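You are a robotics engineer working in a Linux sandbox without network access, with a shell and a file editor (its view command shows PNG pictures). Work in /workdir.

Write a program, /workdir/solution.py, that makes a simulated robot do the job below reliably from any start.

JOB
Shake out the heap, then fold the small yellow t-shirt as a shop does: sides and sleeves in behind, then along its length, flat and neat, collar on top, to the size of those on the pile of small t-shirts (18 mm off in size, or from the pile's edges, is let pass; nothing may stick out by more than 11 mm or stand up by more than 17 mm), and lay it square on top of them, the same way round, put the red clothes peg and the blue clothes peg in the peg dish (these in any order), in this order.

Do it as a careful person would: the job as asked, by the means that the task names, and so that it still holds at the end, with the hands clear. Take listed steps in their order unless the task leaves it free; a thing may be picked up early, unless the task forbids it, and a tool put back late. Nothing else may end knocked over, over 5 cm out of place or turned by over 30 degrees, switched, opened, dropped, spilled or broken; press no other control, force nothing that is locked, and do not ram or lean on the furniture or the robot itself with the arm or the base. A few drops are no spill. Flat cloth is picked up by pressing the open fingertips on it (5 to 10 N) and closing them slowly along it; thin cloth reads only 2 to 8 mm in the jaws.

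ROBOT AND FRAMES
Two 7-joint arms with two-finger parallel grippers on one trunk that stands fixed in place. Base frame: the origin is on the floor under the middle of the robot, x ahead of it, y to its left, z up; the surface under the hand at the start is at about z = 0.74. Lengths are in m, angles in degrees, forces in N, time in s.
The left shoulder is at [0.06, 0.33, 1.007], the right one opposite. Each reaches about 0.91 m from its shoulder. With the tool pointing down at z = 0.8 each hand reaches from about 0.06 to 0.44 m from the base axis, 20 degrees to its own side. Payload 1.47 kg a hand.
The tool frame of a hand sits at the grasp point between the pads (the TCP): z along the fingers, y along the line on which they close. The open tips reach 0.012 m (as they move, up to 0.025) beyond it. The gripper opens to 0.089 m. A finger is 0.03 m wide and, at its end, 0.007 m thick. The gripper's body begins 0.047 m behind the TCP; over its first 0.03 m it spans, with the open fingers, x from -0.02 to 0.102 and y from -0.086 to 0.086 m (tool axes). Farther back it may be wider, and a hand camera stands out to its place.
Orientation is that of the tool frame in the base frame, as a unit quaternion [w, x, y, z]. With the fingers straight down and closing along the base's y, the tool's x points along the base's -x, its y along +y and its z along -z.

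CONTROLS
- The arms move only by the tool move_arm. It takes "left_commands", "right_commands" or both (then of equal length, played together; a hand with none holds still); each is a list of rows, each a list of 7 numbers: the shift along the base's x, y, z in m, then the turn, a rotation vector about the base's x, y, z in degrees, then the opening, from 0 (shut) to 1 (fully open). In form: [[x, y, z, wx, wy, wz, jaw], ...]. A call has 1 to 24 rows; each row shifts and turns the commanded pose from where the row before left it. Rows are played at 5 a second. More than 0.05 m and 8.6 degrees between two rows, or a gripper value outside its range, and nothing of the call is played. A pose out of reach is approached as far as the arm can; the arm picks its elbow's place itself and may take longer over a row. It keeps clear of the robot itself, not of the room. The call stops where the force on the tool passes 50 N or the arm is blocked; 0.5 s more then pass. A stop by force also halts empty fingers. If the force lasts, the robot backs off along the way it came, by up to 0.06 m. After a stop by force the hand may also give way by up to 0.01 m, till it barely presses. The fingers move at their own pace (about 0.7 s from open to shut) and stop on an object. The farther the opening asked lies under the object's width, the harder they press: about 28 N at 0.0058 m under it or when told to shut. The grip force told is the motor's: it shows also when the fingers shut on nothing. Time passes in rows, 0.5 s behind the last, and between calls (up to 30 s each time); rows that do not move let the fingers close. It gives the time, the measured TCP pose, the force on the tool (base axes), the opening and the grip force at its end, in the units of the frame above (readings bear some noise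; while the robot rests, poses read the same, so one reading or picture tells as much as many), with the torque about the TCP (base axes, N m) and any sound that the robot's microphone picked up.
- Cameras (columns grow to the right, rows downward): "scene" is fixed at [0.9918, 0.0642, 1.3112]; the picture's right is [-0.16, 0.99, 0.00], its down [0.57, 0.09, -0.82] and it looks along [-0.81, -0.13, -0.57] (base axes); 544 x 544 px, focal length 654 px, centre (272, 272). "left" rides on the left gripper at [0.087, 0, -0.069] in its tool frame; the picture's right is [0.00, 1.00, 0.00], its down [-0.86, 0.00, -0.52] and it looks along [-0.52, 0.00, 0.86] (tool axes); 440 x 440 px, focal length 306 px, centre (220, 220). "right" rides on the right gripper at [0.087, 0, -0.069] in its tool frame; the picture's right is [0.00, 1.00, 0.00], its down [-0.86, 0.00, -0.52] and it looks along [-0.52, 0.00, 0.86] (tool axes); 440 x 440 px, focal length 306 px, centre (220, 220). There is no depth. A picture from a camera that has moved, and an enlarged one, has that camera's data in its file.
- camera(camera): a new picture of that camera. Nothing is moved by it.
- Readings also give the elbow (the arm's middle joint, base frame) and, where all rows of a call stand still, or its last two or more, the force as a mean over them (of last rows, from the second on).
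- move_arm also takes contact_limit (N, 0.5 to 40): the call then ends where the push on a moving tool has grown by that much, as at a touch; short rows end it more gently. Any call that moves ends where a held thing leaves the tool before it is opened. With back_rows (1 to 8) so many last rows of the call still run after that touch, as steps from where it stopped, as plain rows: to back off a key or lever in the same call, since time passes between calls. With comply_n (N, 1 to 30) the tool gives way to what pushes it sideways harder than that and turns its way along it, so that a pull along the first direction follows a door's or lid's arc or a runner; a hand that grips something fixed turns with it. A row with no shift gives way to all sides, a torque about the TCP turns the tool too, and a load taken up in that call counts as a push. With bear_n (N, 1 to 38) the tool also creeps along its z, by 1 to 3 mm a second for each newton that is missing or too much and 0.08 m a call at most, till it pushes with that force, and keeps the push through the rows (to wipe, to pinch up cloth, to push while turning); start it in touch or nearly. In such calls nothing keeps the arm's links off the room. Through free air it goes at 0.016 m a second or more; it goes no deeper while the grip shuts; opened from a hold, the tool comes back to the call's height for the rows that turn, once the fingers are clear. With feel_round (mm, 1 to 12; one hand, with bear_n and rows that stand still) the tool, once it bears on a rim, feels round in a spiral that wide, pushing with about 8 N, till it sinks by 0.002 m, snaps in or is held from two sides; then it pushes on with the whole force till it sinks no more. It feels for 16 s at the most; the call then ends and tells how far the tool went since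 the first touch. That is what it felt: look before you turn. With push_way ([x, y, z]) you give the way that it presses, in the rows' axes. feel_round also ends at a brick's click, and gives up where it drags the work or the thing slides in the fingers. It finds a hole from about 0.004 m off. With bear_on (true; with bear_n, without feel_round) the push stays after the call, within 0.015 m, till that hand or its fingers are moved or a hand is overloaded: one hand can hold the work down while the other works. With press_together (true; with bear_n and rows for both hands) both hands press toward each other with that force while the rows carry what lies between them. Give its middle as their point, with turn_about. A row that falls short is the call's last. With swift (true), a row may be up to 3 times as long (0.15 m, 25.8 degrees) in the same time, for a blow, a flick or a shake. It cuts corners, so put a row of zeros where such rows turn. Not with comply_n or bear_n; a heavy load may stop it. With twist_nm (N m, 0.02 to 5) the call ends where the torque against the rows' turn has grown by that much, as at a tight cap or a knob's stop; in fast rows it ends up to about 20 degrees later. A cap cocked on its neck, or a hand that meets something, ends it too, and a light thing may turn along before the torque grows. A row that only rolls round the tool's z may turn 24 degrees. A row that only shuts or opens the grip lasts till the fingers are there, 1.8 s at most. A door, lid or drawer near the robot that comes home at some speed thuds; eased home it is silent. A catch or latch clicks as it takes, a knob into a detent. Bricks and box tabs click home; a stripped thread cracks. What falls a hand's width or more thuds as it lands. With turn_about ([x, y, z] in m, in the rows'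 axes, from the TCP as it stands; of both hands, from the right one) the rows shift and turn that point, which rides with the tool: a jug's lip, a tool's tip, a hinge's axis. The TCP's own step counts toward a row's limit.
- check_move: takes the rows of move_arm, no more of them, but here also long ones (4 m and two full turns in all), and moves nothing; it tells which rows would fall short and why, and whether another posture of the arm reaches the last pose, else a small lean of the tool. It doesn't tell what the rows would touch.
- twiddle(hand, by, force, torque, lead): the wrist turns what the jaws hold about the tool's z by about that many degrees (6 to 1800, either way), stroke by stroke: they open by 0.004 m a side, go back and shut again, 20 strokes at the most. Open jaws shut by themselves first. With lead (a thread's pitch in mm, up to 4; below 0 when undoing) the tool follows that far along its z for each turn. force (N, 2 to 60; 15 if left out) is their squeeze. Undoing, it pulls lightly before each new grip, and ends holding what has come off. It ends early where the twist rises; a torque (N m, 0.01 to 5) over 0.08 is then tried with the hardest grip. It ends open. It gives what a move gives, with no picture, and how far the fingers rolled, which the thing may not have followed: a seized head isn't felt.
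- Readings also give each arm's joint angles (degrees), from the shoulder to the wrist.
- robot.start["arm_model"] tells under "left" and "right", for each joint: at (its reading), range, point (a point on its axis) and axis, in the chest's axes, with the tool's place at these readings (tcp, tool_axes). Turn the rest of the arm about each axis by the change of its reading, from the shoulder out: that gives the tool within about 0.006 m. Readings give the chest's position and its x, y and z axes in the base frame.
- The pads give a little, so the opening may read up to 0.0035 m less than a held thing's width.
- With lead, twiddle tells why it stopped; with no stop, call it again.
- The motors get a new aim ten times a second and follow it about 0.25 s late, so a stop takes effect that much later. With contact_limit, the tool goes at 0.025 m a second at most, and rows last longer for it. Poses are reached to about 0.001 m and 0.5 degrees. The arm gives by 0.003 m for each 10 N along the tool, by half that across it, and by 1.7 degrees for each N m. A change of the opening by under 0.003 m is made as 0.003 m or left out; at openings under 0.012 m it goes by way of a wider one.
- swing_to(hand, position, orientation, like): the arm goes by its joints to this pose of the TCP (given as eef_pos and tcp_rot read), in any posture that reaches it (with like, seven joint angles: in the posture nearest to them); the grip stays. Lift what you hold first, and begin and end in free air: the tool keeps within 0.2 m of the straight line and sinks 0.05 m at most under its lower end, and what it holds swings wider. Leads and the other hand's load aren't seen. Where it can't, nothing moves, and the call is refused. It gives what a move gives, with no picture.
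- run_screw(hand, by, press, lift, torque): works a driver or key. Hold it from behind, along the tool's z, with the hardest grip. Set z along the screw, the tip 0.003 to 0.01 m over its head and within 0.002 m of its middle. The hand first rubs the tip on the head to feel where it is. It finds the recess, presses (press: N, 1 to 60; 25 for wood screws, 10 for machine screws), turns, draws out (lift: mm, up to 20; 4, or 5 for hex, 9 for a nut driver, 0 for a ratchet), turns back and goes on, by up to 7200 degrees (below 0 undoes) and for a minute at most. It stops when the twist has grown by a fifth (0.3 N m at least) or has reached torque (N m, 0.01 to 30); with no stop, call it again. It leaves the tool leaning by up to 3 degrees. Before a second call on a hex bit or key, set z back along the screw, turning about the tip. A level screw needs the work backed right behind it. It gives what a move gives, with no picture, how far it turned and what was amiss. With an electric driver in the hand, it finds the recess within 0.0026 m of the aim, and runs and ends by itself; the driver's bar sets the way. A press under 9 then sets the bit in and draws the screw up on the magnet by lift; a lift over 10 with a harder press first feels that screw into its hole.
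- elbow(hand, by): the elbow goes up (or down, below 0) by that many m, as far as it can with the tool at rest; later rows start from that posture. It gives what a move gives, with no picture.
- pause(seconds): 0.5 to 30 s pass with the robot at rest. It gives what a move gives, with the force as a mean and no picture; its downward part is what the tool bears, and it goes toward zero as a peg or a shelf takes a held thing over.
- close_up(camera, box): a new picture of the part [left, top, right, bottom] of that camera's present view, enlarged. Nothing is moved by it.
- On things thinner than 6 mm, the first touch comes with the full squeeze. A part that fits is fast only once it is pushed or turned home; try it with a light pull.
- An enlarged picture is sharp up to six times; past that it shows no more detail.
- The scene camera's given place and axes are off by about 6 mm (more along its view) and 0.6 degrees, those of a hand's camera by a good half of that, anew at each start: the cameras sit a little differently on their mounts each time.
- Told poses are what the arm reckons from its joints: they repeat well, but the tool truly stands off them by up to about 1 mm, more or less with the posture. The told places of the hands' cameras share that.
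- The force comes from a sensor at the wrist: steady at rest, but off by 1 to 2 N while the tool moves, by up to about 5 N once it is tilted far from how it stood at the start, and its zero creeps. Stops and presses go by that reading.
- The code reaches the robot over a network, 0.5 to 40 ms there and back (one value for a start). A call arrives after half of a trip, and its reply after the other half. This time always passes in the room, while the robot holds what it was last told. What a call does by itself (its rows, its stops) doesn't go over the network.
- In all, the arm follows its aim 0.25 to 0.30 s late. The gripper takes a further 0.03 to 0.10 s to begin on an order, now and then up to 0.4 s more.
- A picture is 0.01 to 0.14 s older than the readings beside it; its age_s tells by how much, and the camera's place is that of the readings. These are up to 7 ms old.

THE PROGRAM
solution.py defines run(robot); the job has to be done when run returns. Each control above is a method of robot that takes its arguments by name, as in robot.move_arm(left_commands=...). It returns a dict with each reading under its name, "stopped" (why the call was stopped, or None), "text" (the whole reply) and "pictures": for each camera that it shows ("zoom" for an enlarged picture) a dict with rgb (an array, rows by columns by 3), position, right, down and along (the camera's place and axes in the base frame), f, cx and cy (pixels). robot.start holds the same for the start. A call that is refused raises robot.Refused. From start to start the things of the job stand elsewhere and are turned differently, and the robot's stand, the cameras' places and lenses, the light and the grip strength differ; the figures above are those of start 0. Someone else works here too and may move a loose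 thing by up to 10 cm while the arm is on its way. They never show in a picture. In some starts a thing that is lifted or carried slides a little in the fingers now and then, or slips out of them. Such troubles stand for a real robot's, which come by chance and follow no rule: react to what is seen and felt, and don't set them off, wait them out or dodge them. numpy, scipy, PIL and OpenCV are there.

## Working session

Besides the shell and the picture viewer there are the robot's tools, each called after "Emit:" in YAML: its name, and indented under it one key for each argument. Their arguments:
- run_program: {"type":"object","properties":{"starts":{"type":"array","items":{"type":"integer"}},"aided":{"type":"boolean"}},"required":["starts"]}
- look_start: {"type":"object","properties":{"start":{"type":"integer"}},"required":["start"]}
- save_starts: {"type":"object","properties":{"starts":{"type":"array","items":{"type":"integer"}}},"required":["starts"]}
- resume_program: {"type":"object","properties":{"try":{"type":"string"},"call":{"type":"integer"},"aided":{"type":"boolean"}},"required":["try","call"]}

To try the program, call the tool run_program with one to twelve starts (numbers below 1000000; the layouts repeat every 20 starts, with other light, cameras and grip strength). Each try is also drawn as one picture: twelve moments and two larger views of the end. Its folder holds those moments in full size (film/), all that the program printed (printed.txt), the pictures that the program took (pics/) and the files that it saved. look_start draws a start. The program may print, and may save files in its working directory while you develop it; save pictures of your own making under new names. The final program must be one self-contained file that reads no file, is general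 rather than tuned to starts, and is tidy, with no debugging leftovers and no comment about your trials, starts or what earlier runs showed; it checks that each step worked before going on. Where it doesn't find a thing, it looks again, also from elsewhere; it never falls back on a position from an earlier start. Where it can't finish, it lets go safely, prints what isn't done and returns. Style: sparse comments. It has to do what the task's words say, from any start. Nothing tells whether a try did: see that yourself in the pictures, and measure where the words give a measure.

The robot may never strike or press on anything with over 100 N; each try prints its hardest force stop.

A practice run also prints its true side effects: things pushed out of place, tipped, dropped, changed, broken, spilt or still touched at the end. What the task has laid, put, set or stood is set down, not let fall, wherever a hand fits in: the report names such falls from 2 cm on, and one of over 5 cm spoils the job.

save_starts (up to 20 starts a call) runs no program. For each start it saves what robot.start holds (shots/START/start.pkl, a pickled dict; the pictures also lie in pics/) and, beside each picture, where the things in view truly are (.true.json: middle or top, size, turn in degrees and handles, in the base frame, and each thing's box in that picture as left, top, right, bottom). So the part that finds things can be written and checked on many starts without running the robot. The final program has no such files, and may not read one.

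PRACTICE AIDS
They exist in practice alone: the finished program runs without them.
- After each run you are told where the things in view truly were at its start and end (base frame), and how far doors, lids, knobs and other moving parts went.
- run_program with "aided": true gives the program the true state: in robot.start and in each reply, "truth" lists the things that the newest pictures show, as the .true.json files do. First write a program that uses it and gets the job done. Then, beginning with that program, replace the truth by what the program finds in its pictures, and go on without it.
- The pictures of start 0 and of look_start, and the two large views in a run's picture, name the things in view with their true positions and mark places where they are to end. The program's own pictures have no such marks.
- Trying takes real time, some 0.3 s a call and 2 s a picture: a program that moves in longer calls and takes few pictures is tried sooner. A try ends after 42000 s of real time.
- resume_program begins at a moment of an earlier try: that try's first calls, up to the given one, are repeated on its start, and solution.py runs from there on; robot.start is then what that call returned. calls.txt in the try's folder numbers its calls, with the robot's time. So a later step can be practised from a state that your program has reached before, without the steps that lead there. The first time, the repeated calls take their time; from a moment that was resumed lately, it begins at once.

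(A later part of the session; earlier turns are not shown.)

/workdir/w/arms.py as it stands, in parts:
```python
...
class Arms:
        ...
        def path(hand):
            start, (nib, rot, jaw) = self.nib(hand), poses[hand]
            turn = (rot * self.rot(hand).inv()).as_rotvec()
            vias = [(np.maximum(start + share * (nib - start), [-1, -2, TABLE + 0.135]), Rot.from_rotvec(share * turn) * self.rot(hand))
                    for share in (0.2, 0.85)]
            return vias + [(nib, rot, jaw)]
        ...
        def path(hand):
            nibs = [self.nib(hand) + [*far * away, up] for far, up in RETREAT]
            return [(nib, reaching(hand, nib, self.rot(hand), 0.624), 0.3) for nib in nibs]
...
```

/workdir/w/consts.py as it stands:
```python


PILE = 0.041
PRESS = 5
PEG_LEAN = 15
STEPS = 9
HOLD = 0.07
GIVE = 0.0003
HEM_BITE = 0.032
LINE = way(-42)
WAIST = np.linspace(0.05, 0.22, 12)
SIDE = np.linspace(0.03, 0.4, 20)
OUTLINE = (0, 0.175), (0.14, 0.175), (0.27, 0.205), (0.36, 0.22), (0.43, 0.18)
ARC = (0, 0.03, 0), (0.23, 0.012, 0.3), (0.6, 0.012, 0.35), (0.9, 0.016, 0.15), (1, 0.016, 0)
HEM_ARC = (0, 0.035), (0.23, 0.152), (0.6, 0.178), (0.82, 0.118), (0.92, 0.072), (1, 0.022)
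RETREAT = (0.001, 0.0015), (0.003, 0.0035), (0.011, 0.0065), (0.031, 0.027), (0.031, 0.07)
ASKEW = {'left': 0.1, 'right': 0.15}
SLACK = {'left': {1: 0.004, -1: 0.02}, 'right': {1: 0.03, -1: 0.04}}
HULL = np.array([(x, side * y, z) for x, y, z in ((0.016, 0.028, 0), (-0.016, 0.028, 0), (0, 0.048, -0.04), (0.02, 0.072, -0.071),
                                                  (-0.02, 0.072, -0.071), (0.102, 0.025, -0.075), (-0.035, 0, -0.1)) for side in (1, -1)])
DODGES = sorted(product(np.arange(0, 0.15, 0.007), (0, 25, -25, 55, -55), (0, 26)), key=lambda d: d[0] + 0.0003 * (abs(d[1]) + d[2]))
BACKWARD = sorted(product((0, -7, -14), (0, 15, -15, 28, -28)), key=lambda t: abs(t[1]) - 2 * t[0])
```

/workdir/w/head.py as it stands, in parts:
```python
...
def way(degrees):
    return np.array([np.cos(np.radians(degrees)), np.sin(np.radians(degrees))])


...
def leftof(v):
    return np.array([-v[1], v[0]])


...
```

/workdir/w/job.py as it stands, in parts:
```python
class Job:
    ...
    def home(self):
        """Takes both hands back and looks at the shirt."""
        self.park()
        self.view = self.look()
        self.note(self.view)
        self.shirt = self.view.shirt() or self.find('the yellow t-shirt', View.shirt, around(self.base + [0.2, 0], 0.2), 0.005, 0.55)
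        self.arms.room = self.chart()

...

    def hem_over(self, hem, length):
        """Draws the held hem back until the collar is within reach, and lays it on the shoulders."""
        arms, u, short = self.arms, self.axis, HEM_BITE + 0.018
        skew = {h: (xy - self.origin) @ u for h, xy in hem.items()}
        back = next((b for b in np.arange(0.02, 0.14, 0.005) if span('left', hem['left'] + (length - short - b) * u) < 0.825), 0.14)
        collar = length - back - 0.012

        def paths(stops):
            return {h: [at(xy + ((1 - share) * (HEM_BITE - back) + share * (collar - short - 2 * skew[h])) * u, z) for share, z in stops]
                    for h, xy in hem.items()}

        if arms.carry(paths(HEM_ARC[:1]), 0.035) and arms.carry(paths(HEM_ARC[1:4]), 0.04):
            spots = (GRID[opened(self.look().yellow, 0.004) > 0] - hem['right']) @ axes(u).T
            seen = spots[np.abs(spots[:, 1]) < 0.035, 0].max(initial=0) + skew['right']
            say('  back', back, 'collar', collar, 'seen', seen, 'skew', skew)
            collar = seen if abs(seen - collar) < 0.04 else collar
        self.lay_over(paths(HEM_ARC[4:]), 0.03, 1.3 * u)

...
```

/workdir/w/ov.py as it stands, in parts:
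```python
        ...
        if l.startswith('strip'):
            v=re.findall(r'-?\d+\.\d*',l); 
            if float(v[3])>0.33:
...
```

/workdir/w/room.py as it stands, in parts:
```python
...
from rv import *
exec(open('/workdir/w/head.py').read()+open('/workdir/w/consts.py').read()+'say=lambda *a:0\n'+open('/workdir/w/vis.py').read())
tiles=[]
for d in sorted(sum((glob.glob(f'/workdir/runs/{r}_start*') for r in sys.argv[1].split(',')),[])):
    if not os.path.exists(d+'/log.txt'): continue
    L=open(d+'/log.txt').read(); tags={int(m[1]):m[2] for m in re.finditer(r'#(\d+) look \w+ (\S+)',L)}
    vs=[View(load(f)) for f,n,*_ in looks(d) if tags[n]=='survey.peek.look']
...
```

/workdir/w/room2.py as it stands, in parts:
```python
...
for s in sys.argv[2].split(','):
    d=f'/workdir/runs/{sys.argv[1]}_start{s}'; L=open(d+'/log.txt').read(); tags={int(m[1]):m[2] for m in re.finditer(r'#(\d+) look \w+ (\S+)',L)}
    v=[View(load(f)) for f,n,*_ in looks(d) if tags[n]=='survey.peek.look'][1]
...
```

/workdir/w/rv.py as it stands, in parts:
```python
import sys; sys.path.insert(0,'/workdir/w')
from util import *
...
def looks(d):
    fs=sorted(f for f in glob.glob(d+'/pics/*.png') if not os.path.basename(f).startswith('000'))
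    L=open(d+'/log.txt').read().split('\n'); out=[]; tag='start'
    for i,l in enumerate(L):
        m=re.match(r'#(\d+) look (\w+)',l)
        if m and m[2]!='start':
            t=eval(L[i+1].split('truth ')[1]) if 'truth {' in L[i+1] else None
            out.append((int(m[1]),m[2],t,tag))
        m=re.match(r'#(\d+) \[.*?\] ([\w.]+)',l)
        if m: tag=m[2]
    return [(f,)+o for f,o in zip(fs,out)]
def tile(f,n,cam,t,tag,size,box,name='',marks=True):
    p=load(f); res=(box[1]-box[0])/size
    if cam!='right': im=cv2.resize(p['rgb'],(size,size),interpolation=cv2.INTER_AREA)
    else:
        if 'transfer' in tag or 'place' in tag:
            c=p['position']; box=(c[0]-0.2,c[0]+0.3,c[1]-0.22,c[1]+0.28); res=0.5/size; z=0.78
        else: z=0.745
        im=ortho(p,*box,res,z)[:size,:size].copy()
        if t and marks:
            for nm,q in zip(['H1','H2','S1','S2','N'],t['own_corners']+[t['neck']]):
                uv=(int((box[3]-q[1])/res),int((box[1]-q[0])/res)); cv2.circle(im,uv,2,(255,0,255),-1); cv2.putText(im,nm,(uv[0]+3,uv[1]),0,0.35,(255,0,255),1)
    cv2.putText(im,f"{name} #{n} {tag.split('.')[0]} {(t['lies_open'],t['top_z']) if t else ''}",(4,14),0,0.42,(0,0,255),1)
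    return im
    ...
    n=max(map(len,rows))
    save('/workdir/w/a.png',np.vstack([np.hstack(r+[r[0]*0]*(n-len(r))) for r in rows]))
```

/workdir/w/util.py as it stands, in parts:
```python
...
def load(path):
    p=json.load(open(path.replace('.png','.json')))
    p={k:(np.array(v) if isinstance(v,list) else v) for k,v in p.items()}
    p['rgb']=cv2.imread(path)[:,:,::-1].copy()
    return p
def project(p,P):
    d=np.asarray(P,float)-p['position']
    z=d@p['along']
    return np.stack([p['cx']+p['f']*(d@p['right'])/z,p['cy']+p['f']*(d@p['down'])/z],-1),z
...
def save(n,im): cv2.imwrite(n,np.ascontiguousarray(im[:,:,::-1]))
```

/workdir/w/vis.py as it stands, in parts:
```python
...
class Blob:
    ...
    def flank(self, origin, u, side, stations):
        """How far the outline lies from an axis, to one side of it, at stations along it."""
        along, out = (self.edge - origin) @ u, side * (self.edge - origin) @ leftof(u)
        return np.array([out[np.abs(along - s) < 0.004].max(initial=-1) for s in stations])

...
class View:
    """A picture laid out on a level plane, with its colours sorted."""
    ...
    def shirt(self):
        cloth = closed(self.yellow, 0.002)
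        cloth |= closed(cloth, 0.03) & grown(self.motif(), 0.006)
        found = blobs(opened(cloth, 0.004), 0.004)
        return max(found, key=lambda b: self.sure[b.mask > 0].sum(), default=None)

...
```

```bash
cd /workdir; cat > w/lat.py <<'E'
import sys; sys.path.insert(0,'/workdir/w')
from rv import *
exec(open('/workdir/w/head.py').read()+open('/workdir/w/consts.py').read()+'say=lambda *a:0\n'+open('/workdir/w/vis.py').read())
np.set_printoptions(precision=3,suppress=True,linewidth=200); tiles=[]
for s in sys.argv[2].split(','):
    d=f'/workdir/runs/{sys.argv[1]}_start{s}'; L=open(d+'/log.txt').read().split('\n'); F={n:(f,t) for f,n,c,t,_ in looks(d)}; n=0; row=[]
    for l in L:
        m=re.match(r'#(\d+) look \w+ (\S+)',l)
        if m:
            n=int(m[1])
            if 'hem_over' in m[2]: mid=n
        if l.startswith('strip'):
            v=[float(x) for x in re.findall(r'-?\d+\.\d*',l)]
            if v[3]>0.33: o,u,ns=np.array(v[:2]),way(v[2]),n
            else: np_=n
    sh=View(load(F[ns][0])).shirt(); st=np.array([0.02,0.04,0.06,0.2,0.25,0.38,0.4,0.42,0.44])
    a,b=(sh.flank(o,u,k,st) for k in (1,-1)); lat=lambda t:[round(float((np.array(q[:2])-o)@leftof(u))*1000) for q in t['own_corners'][:2]+[t['neck']]]
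    print(s,((a-b)/2*1000).round(),lat(F[ns][1]),lat(F[mid][1]),lat(F[np_][1]))
    for k in (ns,mid,np_+2):
        p=load(F[k][0]); A,B=np.meshgrid(np.arange(0.52,0.0,-0.0013),np.arange(0.145,-0.145,-0.0013),indexing='ij')
        P=o+A[...,None]*u+B[...,None]*leftof(u); uv,_=project(p,np.dstack([P,np.full(A.shape,0.748)]))
        im=cv2.remap(p['rgb'],(uv[...,0]-.5).astype('f4'),(uv[...,1]-.5).astype('f4'),cv2.INTER_LINEAR)
        for b_ in (-0.105,0,0.105): im[::4,int((0.145-b_)/0.0013)]=(0,0,255)
        cv2.putText(im,s,(4,14),0,0.5,(0,0,255),1); row.append(im)
    tiles.append(np.vstack(row))
save('/workdir/w/a.png',np.hstack(tiles))
E
rm -f w/a.png; python3 w/lat.py 025 700,702,703,704,707,708,710,712,713
```

```text
700 [-0. -1. -0.  0.  0. -1. -3. -2. -2.] [-42, 8, -3] [5, 9, -2] [-10, 8, -3]
702 [ 2.  1.  1. -0. -1. -0.  1.  0.  4.] [-21, 31, 10] [-20, 36, -5] [-18, 32, -7]
703 [ 4.  2. -0.  0.  1. -1. -3. -3. -2.] [-34, 24, -10] [-20, 26, -31] [-15, 16, -33]
704 [ 1. -0. -1. -0. -1. -4. -3. -3. -1.] [-31, 26, -2] [-27, 28, -11] [-21, 33, -12]
707 [-3. -0. -0. -0.  1. -2. -3. -5.  1.] [-10, 19, -5] [-10, 28, -12] [-2, 24, -12]
708 [-2. -1. -1.  1.  1. -2. -3. -4. -6.] [-32, 21, -17] [-29, 27, -37] [-21, 31, -39]
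710 [-2. -1. -1. -0.  1. -1. -3. -4. -3.] [-35, 18, -5] [-28, 22, -5] [-19, 21, -6]
712 [ 0.  0. -0.  0.  1. -3. -3. -4. -1.] [-10, 13, 14] [-6, 18, -15] [-9, 25, -15]
713 [ 1. -0. -0.  0. -0.  1. -1. -2. -4.] [-36, 33, -2] [-17, 40, -11] [-19, 30, -12]
```

View /workdir/w/a.png

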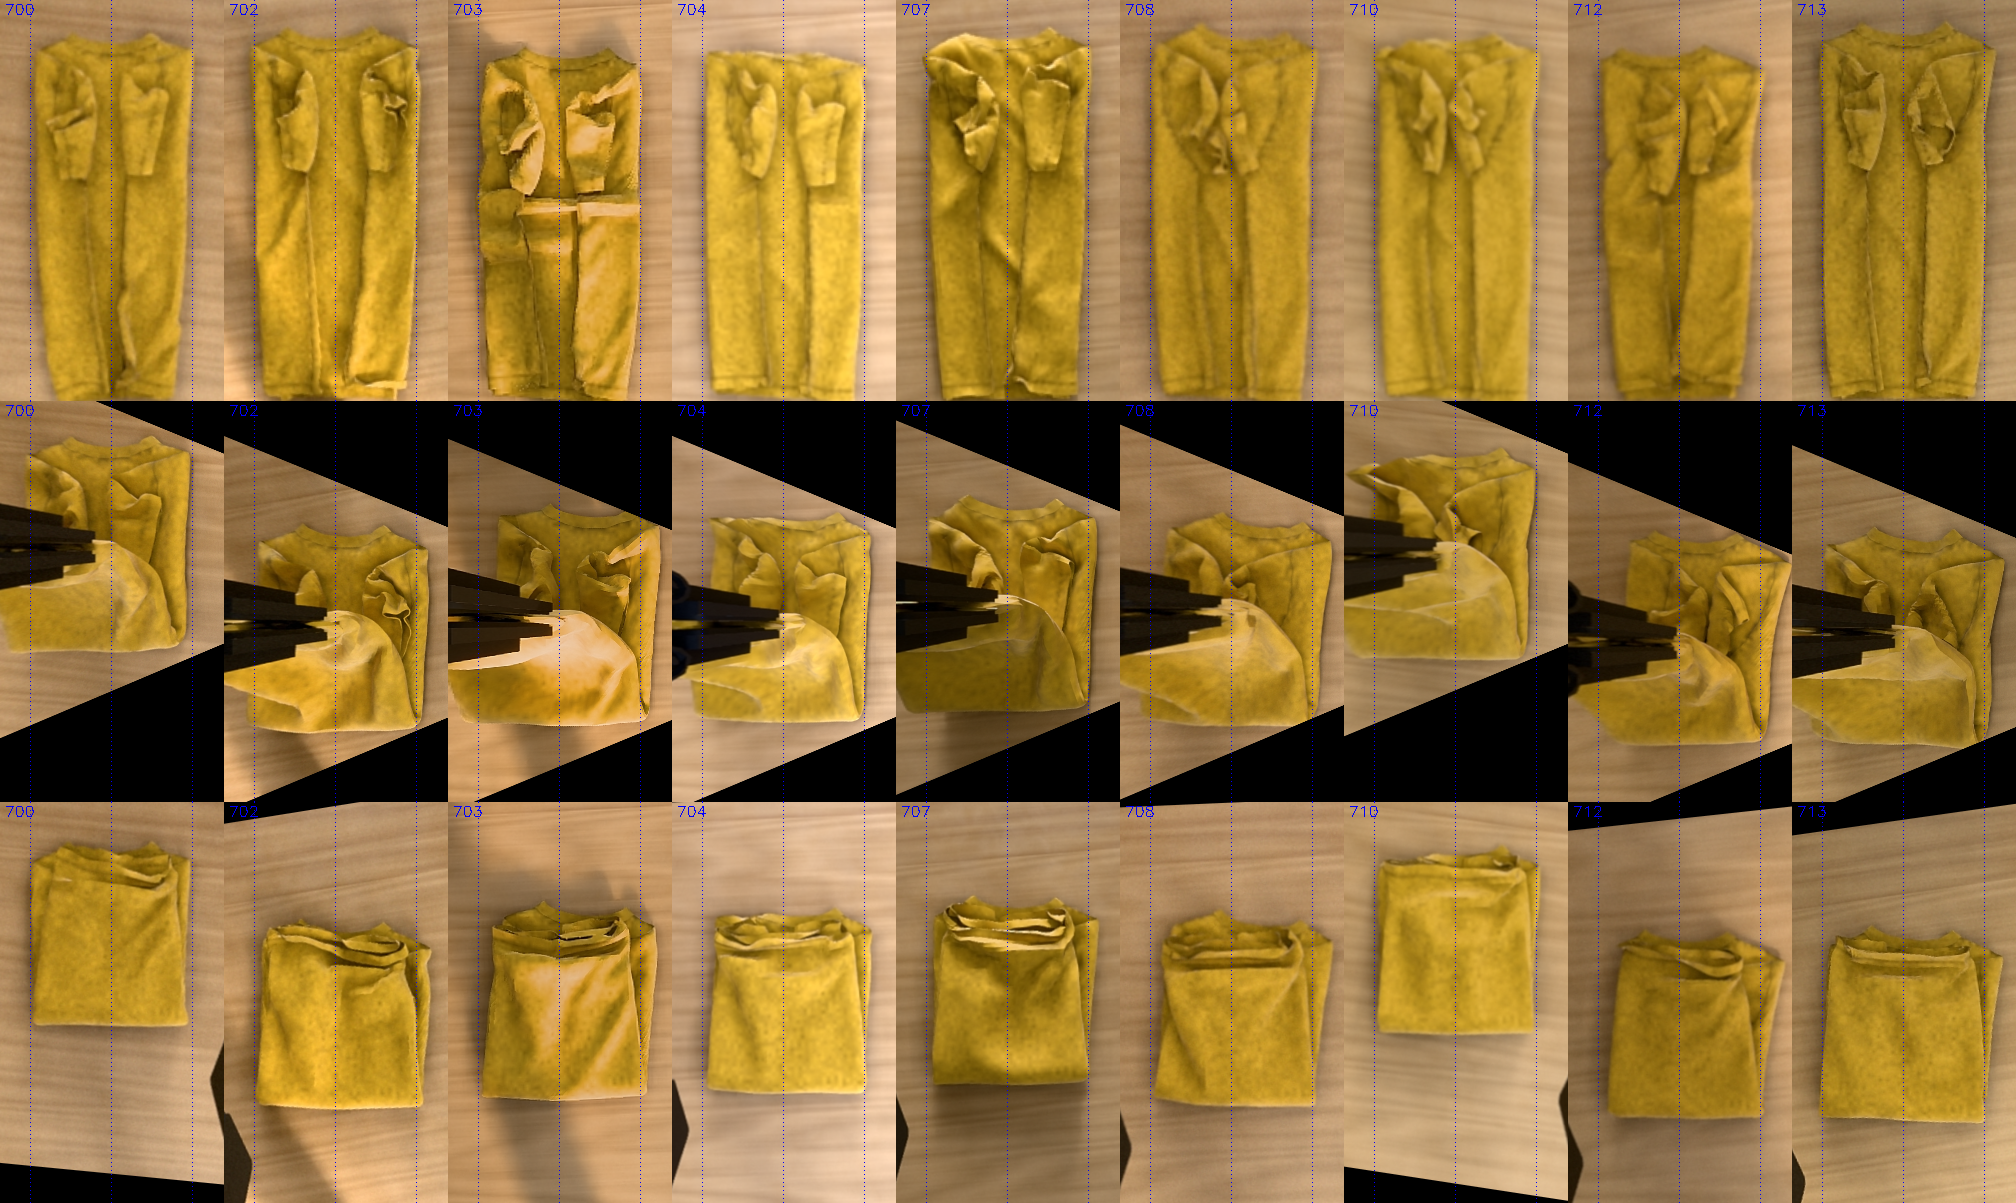

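```bash
cd /workdir; cat > w/tz.py <<'E'
import sys; sys.path.insert(0,'/workdir/w')
from rv import *
for d in sorted(glob.glob(f'/workdir/runs/{sys.argv[1]}_start*')):
    L=open(d+'/log.txt').read(); tags={int(m[1]):m[2] for m in re.finditer(r'#(\d+) look \w+ (\S+)',L)}; out=[]; last=None
    for f,n,c,t,_ in looks(d):
        if not t: continue
        tag=tags[n]; k='side' if 'fold_side' in tag else 'len' if 'fold_length.home' in tag else 'turn' if 'turn_round' in tag else 'pre' if 'stack.packet' in tag else 'PILE' if 'misfit' in tag else 'flat' if tag.endswith('dev_shirt.home.look') or tag.endswith('do_shirt.home.look') else 'end' if tag=='peek.look' else None
        if k=='flat': out=[]
        if k: out.append((k+':' if k!=last else '')+str(round((t['top_z']-(0.781 if k in('PILE','end') else 0.74))*1000))); last=k
    print(d[-3:],*out)
E
python3 w/tz.py 025
```

```text
700 32 side:34 46 len:39 turn:39 38 pre:38 PILE:36 34 end:34 34
702 33 side:37 36 len:39 turn:38 38 pre:38 PILE:43 36 end:36 36
703 37 side:39 38 len:38 42 turn:43 40 40 pre:40 PILE:36 33 end:33 33
704 34 side:38 38 len:38 43 turn:41 39 pre:39 PILE:38 40 end:40 40
705 37 side:43 37 len:36 42 turn:41 46 pre:46 PILE:59 47 45 end:45 45
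707 35 side:42 42 len:41 turn:40 42 42 pre:42 PILE:40 37 end:37 37
708 33 side:34 34 len:41 turn:40 39 pre:39 PILE:41 38 38 end:38 38
710 30 side:38 39 len:41 turn:39 37 pre:37 PILE:85 59 54 end:53 53
712 29 side:38 38 len:35 38 turn:38 36 pre:36 PILE:49 41 end:41 41
713 29 side:31 30 len:40 turn:39 33 pre:33 PILE:49 45 45 end:46 46
716 32 side:48 47 len:47 44 turn:41 40 39 pre:39 PILE:42 39 end:38 38
718 26
```

```bash
cd /workdir; python3 - <<'E'
import re,glob,numpy as np
for f in sorted(glob.glob('runs/0[12]*_start*/log.txt')):
    last={}; tag=''; recent=[]
    for l in open(f):
        m=re.match(r'#(\d+) \[.*?\] (\S+)',l)
        if m: recent.append(m[2])
        m=re.match(r'\s+thing (.*?) \[(.*?), (.*?), .*?\] (\S+)',l)
        if m:
            p=np.array([float(m[2]),float(m[3])]); nm=m[1]
            if nm in last and np.linalg.norm(p-last[nm][0])>0.035 and 'patch' not in nm and 'blue t' not in nm:
                since=recent[last[nm][1]:]
                if not any('push' in t or 'peg' in t or 'nudge' in t or 'shift_pile' in t or 'move_pile' in t for t in since[-25:]): print(f.split('/')[1],nm,last[nm][0],p,since[-3:])
            last[nm]=(p,len(recent))
E
grep -l -i "someone\|moved by" runs/*/printed.txt runs/*/calls.txt 2>/dev/null | head; ls runs/025_start700
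```

```text
018_start117 small linen hamper [0.725 0.159] [0.755 0.123] ['fold_side.pinch', 'fold_side.pinch.fake_release.release', 'fold_side.home.travel']
calls.txt
film
film.png
log.txt
pics
printed.txt
solution.py
```

```bash
cd /workdir; wc -l w/head.py w/consts.py w/vis.py w/arms.py w/job.py; cat w/head.py w/consts.py w/arms.py
```

```text
  137 w/head.py
   22 w/consts.py
  234 w/vis.py
  192 w/arms.py
  686 w/job.py
 1271 total
from itertools import product

import cv2
import numpy as np
from numpy.linalg import norm
from scipy.spatial.transform import Rotation as Rot
from scipy.stats import theilslopes

TABLE = 0.74
HANDS = ('left', 'right')
SHOULDER = {'left': np.array([0.06, 0.33, 1.007]), 'right': np.array([0.06, -0.33, 1.007])}
POSTURE = {'left': [30, 10, 0, 80, 0, 100, 0], 'right': [10, 10, 0, 80, 0, 100, 0]}
FULL = 0.089
NIB = 0.024
UP = np.array([0., 0., 1.])


def unit(v):
    return np.asarray(v, float) / (norm(v) + 1e-12)


def way(degrees):
    return np.array([np.cos(np.radians(degrees)), np.sin(np.radians(degrees))])


def angle(v):
    return np.degrees(np.arctan2(v[1], v[0]))


def wrap(a, period=360):
    return (a + period / 2) % period - period / 2


def leftof(v):
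    return np.array([-v[1], v[0]])


def at(xy, height):
    return np.array([xy[0], xy[1], TABLE + height])


def tilt(toward, lean):
    e = way(toward)
    return Rot.from_rotvec(np.radians(lean) * np.array([e[1], -e[0], 0]))


def facing(heading, lean=0.):
    """Fingers down, camera toward heading, fingertips leaning that way."""
    return tilt(heading, lean) * Rot.from_euler('z', heading, degrees=True) * Rot.from_euler('x', 180, degrees=True)


def fingertips(xy, height, rot, width):
    """Where the nib has to be for the open fingers to reach down to that height."""
    rise = np.abs(rot.inv().apply(UP)[:2]) @ (0.014, width / 2 + 0.007)
    return at(xy, height + rise) + shortening(width) * rot.apply(UP)


def shortening(width):
    return NIB + 0.030 - np.sqrt(0.055 ** 2 - (width / 2 - 0.0089) ** 2)


def azimuth(hand, p):
    return angle(np.asarray(p)[:2] - SHOULDER[hand][:2])


def stretch(hand, nib, rot):
    """Distance from shoulder to wrist that a fingertip pose asks for."""
    z = rot.apply(UP)
    flange = np.asarray(nib) - (0.247 + NIB) * z - SHOULDER[hand]
    return norm(flange - 0.076 * unit(flange - (flange @ z) * z))


def reaching(hand, nib, rot, limit=0.618):
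    """The orientation rot, leant away from the shoulder or toward it as far as the reach needs."""
    leans = range(0, 88, 3) if stretch(hand, nib, rot) > 0.215 else range(0, -34, -3)
    tries = [tilt(azimuth(hand, nib), lean) * rot for lean in leans]
    return min(tries, key=lambda r: beyond(0.215 - stretch(hand, nib, r), stretch(hand, nib, r) - limit))


def stance(hand, xy, heading, least=0):
    """The heading and lean nearest to those asked for that reach a place on the table."""
    own = azimuth(hand, xy)
    for share in np.linspace(0, 1, 11):
        h = heading + (own - heading) * share
        for lean in range(least, max(least, int(16 + 32 * share)) + 1, 2):
            if stretch(hand, at(xy, 0.03), facing(h, lean)) < 0.625:
                return h, lean
    return own, 48


def natural(hand, xy, heading):
    """The heading or its opposite, whichever is easier on the wrist."""
    return azimuth(hand, xy) + wrap(heading - azimuth(hand, xy), 180)


def span(hand, xy):
    return norm(np.asarray(xy)[:2] - SHOULDER[hand][:2])


def heading_of(rot):
    return angle(rot.apply([0, 1, 0])) + 90


def abreast(u, roll=0.):
    """Orientations for two hands side by side that close along u, their tips leaning that way by roll."""
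    return {hand: tilt(angle(u), roll) * facing(angle(u) - 90, lean) for hand, lean in zip(HANDS, (22, -4))}


def axes(u):
    return np.array([u, leftof(u)])


def pusher(xy, normal, lean, roll):
    """The pose in which the fingers touch the pile's edge at xy: tips first if lean is above 0, and shut if rolled."""
    cos, sin = way(abs(lean))
    height = 0.003 + 0.015 * sin + 0.0001 * abs(roll)
    back = 0.015 * cos if lean > 0 else (0.015 + (0.035 - height) * sin) / cos
    rot = facing(normal + 180 * (lean <= 0), abs(lean)) * Rot.from_euler('x', roll, degrees=True)
    return at(xy - back * way(normal), height) + (0 if roll else 0.012) * rot.apply(UP), rot, 0. if roll else 1.


def corners(middle, u, length, width):
    return np.array([middle + a * length / 2 * u + b * width / 2 * leftof(u) for a, b in ((1, 1), (1, -1), (-1, -1), (-1, 1))])


def around(xy, r):
    return [xy] + [xy + r * way(a) for a in (0, 90, -90, 180)]


def cheapest(cost, *ranges):
    return min(product(*ranges), key=lambda choice: cost(*choice))


def beyond(*excesses):
    return sum(max(0, e) for e in excesses)




PILE = 0.041
PRESS = 5
PEG_LEAN = 15
STEPS = 9
HOLD = 0.07
GIVE = 0.0003
HEM_BITE = 0.032
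LINE = way(-42)
WAIST = np.linspace(0.05, 0.22, 12)
SIDE = np.linspace(0.03, 0.4, 20)
OUTLINE = (0, 0.175), (0.14, 0.175), (0.27, 0.205), (0.36, 0.22), (0.43, 0.18)
ARC = (0, 0.03, 0), (0.23, 0.012, 0.3), (0.6, 0.012, 0.35), (0.9, 0.016, 0.15), (1, 0.016, 0)
HEM_ARC = (0, 0.035), (0.23, 0.152), (0.6, 0.178), (0.82, 0.118), (0.92, 0.072), (1, 0.022)
RETREAT = (0.001, 0.0015), (0.003, 0.0035), (0.011, 0.0065), (0.031, 0.027), (0.031, 0.07)
ASKEW = {'left': 0.1, 'right': 0.15}
SLACK = {'left': {1: 0.004, -1: 0.02}, 'right': {1: 0.03, -1: 0.04}}
HULL = np.array([(x, side * y, z) for x, y, z in ((0.016, 0.028, 0), (-0.016, 0.028, 0), (0, 0.048, -0.04), (0.02, 0.072, -0.071),
                                                  (-0.02, 0.072, -0.071), (0.102, 0.025, -0.075), (-0.035, 0, -0.1)) for side in (1, -1)])
DODGES = sorted(product(np.arange(0, 0.15, 0.007), (0, 25, -25, 55, -55), (0, 26)), key=lambda d: d[0] + 0.0003 * (abs(d[1]) + d[2]))
BACKWARD = sorted(product((0, -7, -14), (0, 15, -15, 28, -28)), key=lambda t: abs(t[1]) - 2 * t[0])


class Unfinished(Exception):
    pass


class Arms:
    """Moves the hands; places are those of the shut fingertips."""

    def __init__(self, robot):
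        self.robot = robot
        self.now = robot.start
        self.jaw = {h: 1. for h in HANDS}
        self.grip = {}
        self.room = None

    def rot(self, hand):
        return Rot.from_quat(np.roll(self.now[hand + '_tcp_rot'], -1))

    def nib(self, hand):
        return np.array(self.now[hand + '_eef_pos']) + NIB * self.rot(hand).apply(UP)

    def force(self, hand):
        return np.array(self.now[hand + '_force'])

    def holding(self, hands):
        return [h for h in hands if self.now[h + '_width'] > 0.0009]

    def there(self, hand, nib, slack=0.012):
        return norm(self.nib(hand) - nib) < slack

    def play(self, rows, **options):
        for i in range(0, len(next(iter(rows.values()))), 24):
            part = {h + '_commands': np.array(r[i:i + 24], float).tolist() for h, r in rows.items()}
            self.now = self.robot.move_arm(**part, **options)
            for h in rows:
                self.jaw[h] = part[h + '_commands'][-1][6]
            if self.now['stopped']:
                return False
        return True

    def move(self, paths, step=0.048, **options):
        """paths: for each hand a list of (nib, orientation, opening); what is left out stays."""
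        last = {h: (self.nib(h), self.rot(h), self.jaw[h]) for h in paths}
        rows = {h: [] for h in paths}
        turn = 8.4 * min(2.5, max(1, step / 0.048))
        for stops in zip(*paths.values()):
            legs, n = {}, 1
            for h, stop in zip(paths, stops):
                p0, r0, j0 = last[h]
                p1, r1, j1 = last[h] = [*stop, *last[h][len(stop):]]
                spin = (r1 * r0.inv()).as_rotvec(degrees=True)
                shift = p1 - p0 - NIB * (r1.apply(UP) - r0.apply(UP))
                n = max(n, int(np.ceil(max(norm(shift) / step, norm(spin) / turn) - 1e-6)))
                legs[h] = shift, spin, j0, j1
            for h, (shift, spin, j0, j1) in legs.items():
                rows[h] += [[*shift / n, *spin / n, j] for j in np.linspace(j0, j1, n + 1)[1:]]
        return self.play(rows, swift=step > 0.049, **options)

    def swing(self, hand, nib, rot):
        self.now = self.robot.swing_to(hand=hand, position=(nib - NIB * rot.apply(UP)).tolist(),
                                       orientation=np.roll(rot.as_quat(), 1).tolist(), like=POSTURE[hand])

    def askew(self, hand):
        """How far the elbow has strayed sideways from above the line between shoulder and wrist."""
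        wrist = self.nib(hand) - 0.27 * self.rot(hand).apply(UP)
        return abs((self.now[hand + '_elbow'] - SHOULDER[hand])[:2] @ leftof(way(azimuth(hand, wrist))))

    def travel(self, poses):
        """Takes empty hands to (nib, orientation, opening), clear of what lies on the table."""
        def path(hand):
            start, (nib, rot, jaw) = self.nib(hand), poses[hand]
            turn = (rot * self.rot(hand).inv()).as_rotvec()
            vias = [(np.maximum(start + share * (nib - start), [-1, -2, TABLE + 0.135]), Rot.from_rotvec(share * turn) * self.rot(hand))
                    for share in (0.2, 0.85)]
            return vias + [(nib, rot, jaw)]
        for hands in (list(poses), *([h] for h in poses)):
            hands = [h for h in hands if not self.there(h, poses[h][0], 0.02) or self.jaw[h] != poses[h][2]
                     or (poses[h][1] * self.rot(h).inv()).magnitude() > 0.08]
            if hands:
                self.move({h: path(h) for h in hands}, 0.11)
        for hand in poses:
            if self.askew(hand) > ASKEW[hand] or self.now[hand + '_elbow'][1] > SHOULDER['left'][1] + 0.04:
                self.raise_elbow(hand)
        return all(self.there(h, poses[h][0], 0.02) for h in poses)

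    def raise_elbow(self, hand):
        try:
            self.now = self.robot.elbow(hand=hand, by=0.2)
        except self.robot.Refused:
            pass

    def untwist(self, hand):
        """Swings an arm whose shoulder or wrist has turned over back to its usual posture."""
        joints = self.now[hand + '_joint angles']
        if abs(joints[2]) > 85 or abs(joints[4]) > 120:
            pose = self.nib(hand), self.rot(hand), self.jaw[hand]
            high = np.maximum(pose[0], [-1, -2, TABLE + 0.2])
            if not self.there(hand, high):
                self.move({hand: [(high,)]}, 0.11)
            try:
                self.swing(hand, high, pose[1])
            except self.robot.Refused as trouble:
                say('     > swing refused', trouble)
            self.travel({hand: pose})

    def above(self, hand, nib):
        rot = reaching(hand, nib, self.grip[hand])
        return next(nib + z * UP for z in np.arange(0, 0.2, 0.01) if self.room.hand_gap(nib + z * UP, rot) > 0.002 or z > 0.11)

    def carry(self, paths, step=0.048):
        """Takes held cloth through places, above what stands there; tells whether every hand still holds it."""
        paths = {h: [self.above(h, p) for p in path] for h, path in paths.items()}
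        for _ in range(3):
            self.move({h: [(p, reaching(h, p, self.grip[h])) for p in path] for h, path in paths.items()}, step)
            if len(self.holding(paths)) < len(paths):
                return False
            if all(self.there(h, path[-1], 0.02) for h, path in paths.items()) \
                    or any(word in (self.now['stopped'] or '') for word in ('force', 'blocked')):
                break
            passed = min(np.argmin(norm(np.array(path) - self.nib(h), axis=1)) for h, path in paths.items())
            paths = {h: path[min(passed + 1, len(path) - 1):] for h, path in paths.items()}
        return True

    def pinch(self, targets, width=0.04, lift=0.03):
        """Picks up flat cloth; targets: for each hand a place and an orientation."""
        if not all(targets.values()):
            return False
        poses = {}
        for h, (nib, rot) in targets.items():
            self.grip[h] = rot
            rise = np.abs(rot.inv().apply(UP)[:2]) @ (0.012, width / 2)
            poses[h] = nib + (0.002 + rise) * UP + shortening(width) * rot.apply(UP), rot
        if not self.travel({h: (p + 0.07 * UP, r, width / FULL) for h, (p, r) in poses.items()}):
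            return False
        self.move({h: [(p + z * UP, r) for z in (0.04, 0.018, 0.004, 0)] for h, (p, r) in poses.items()})
        if not all(self.there(h, p, 0.014) for h, (p, r) in poses.items()):
            self.release(targets)
            return False
        rows = {}
        for h in targets:
            trim = np.clip((self.force(h)[2] - 5) * 0.0003, -0.0015, 0.006)
            rock = 0.0012 * way(heading_of(self.grip[h]))
            rows[h] = [[*rock * (-1) ** k, trim * (k == 0), 0, 0, 0, width / FULL * max(0, 1 - (k + 1) / 4)]
                       for k in range(8)] + [[0, 0, lift / 3, 0, 0, 0, 0], [0, 0, lift * 2 / 3, 0, 0, 0, 0]]
        self.play(rows)
        if len(self.holding(targets)) < len(targets):
            self.move({h: [(np.r_[self.nib(h)[:2], p[2] + 0.008],)] for h, (p, r) in poses.items()})
            self.release(targets)
            return False
        return True

    def gather(self, edges, u, bite, clear):
        """Takes all layers at an edge of folded cloth: one finger bears on them, the other sweeps in along the table."""
        self.grip.update(abreast(u))
        wide = bite + clear

        def stop(hand, width, height, thick=0.):
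            rot = abreast(u, np.degrees(np.arcsin(min(0.28, thick / (width + 0.007)))))[hand]
            return fingertips(edges[hand] + (bite - width / 2) * u, height, rot, width), rot, width / FULL

        if not self.travel({h: stop(h, wide, 0.07) for h in edges}):
            return False
        self.untwist('right')
        free = {h: self.force(h)[2] for h in edges}
        self.move({h: [stop(h, wide, z) for z in (0.04, 0.02, 0.008, 0.004)] for h in edges})
        if all(self.there(h, stop(h, wide, 0.004)[0], 0.01) for h in edges):
            seat = {}
            for h in edges:
                load = self.force(h)[2] - free[h]
                thick = self.nib(h)[2] - stop(h, wide, 0)[0][2] - 0.0005 * beyond(3 - load)
                seat[h] = -GIVE * (max(load, 3) + 3), max(thick, 0.002)
            say('  seat', seat)
            self.move({h: [stop(h, wide, *seat[h])] * 2 for h in edges})
            widths = np.linspace(wide, 0.008, round(wide / 0.007))[1:]
            self.move({h: [stop(h, w, *seat[h]) for w in widths] + [(*stop(h, 0.008, *seat[h])[:2], 0.)] * 3 for h in edges})
            self.move({h: [(self.nib(h) + 0.015 * UP,)] for h in edges})
            if len(self.holding(edges)) == len(edges):
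                return True
        self.release(edges, -u)
        return False

    def release(self, hands, away=np.zeros(2)):
        def path(hand):
            nibs = [self.nib(hand) + [*far * away, up] for far, up in RETREAT]
            return [(nib, reaching(hand, nib, self.rot(hand), 0.624), 0.3) for nib in nibs]
        self.move({h: path(h) for h in hands})

    def shake(self, hands, size):
        self.play({h: [[0, 0, -size, 0, 0, 0, 0], [0] * 7, [0, 0, size, 0, 0, 0, 0], [0] * 7] * 2 for h in hands},
                  swift=True)
        return len(self.holding(hands)) == len(hands)
```

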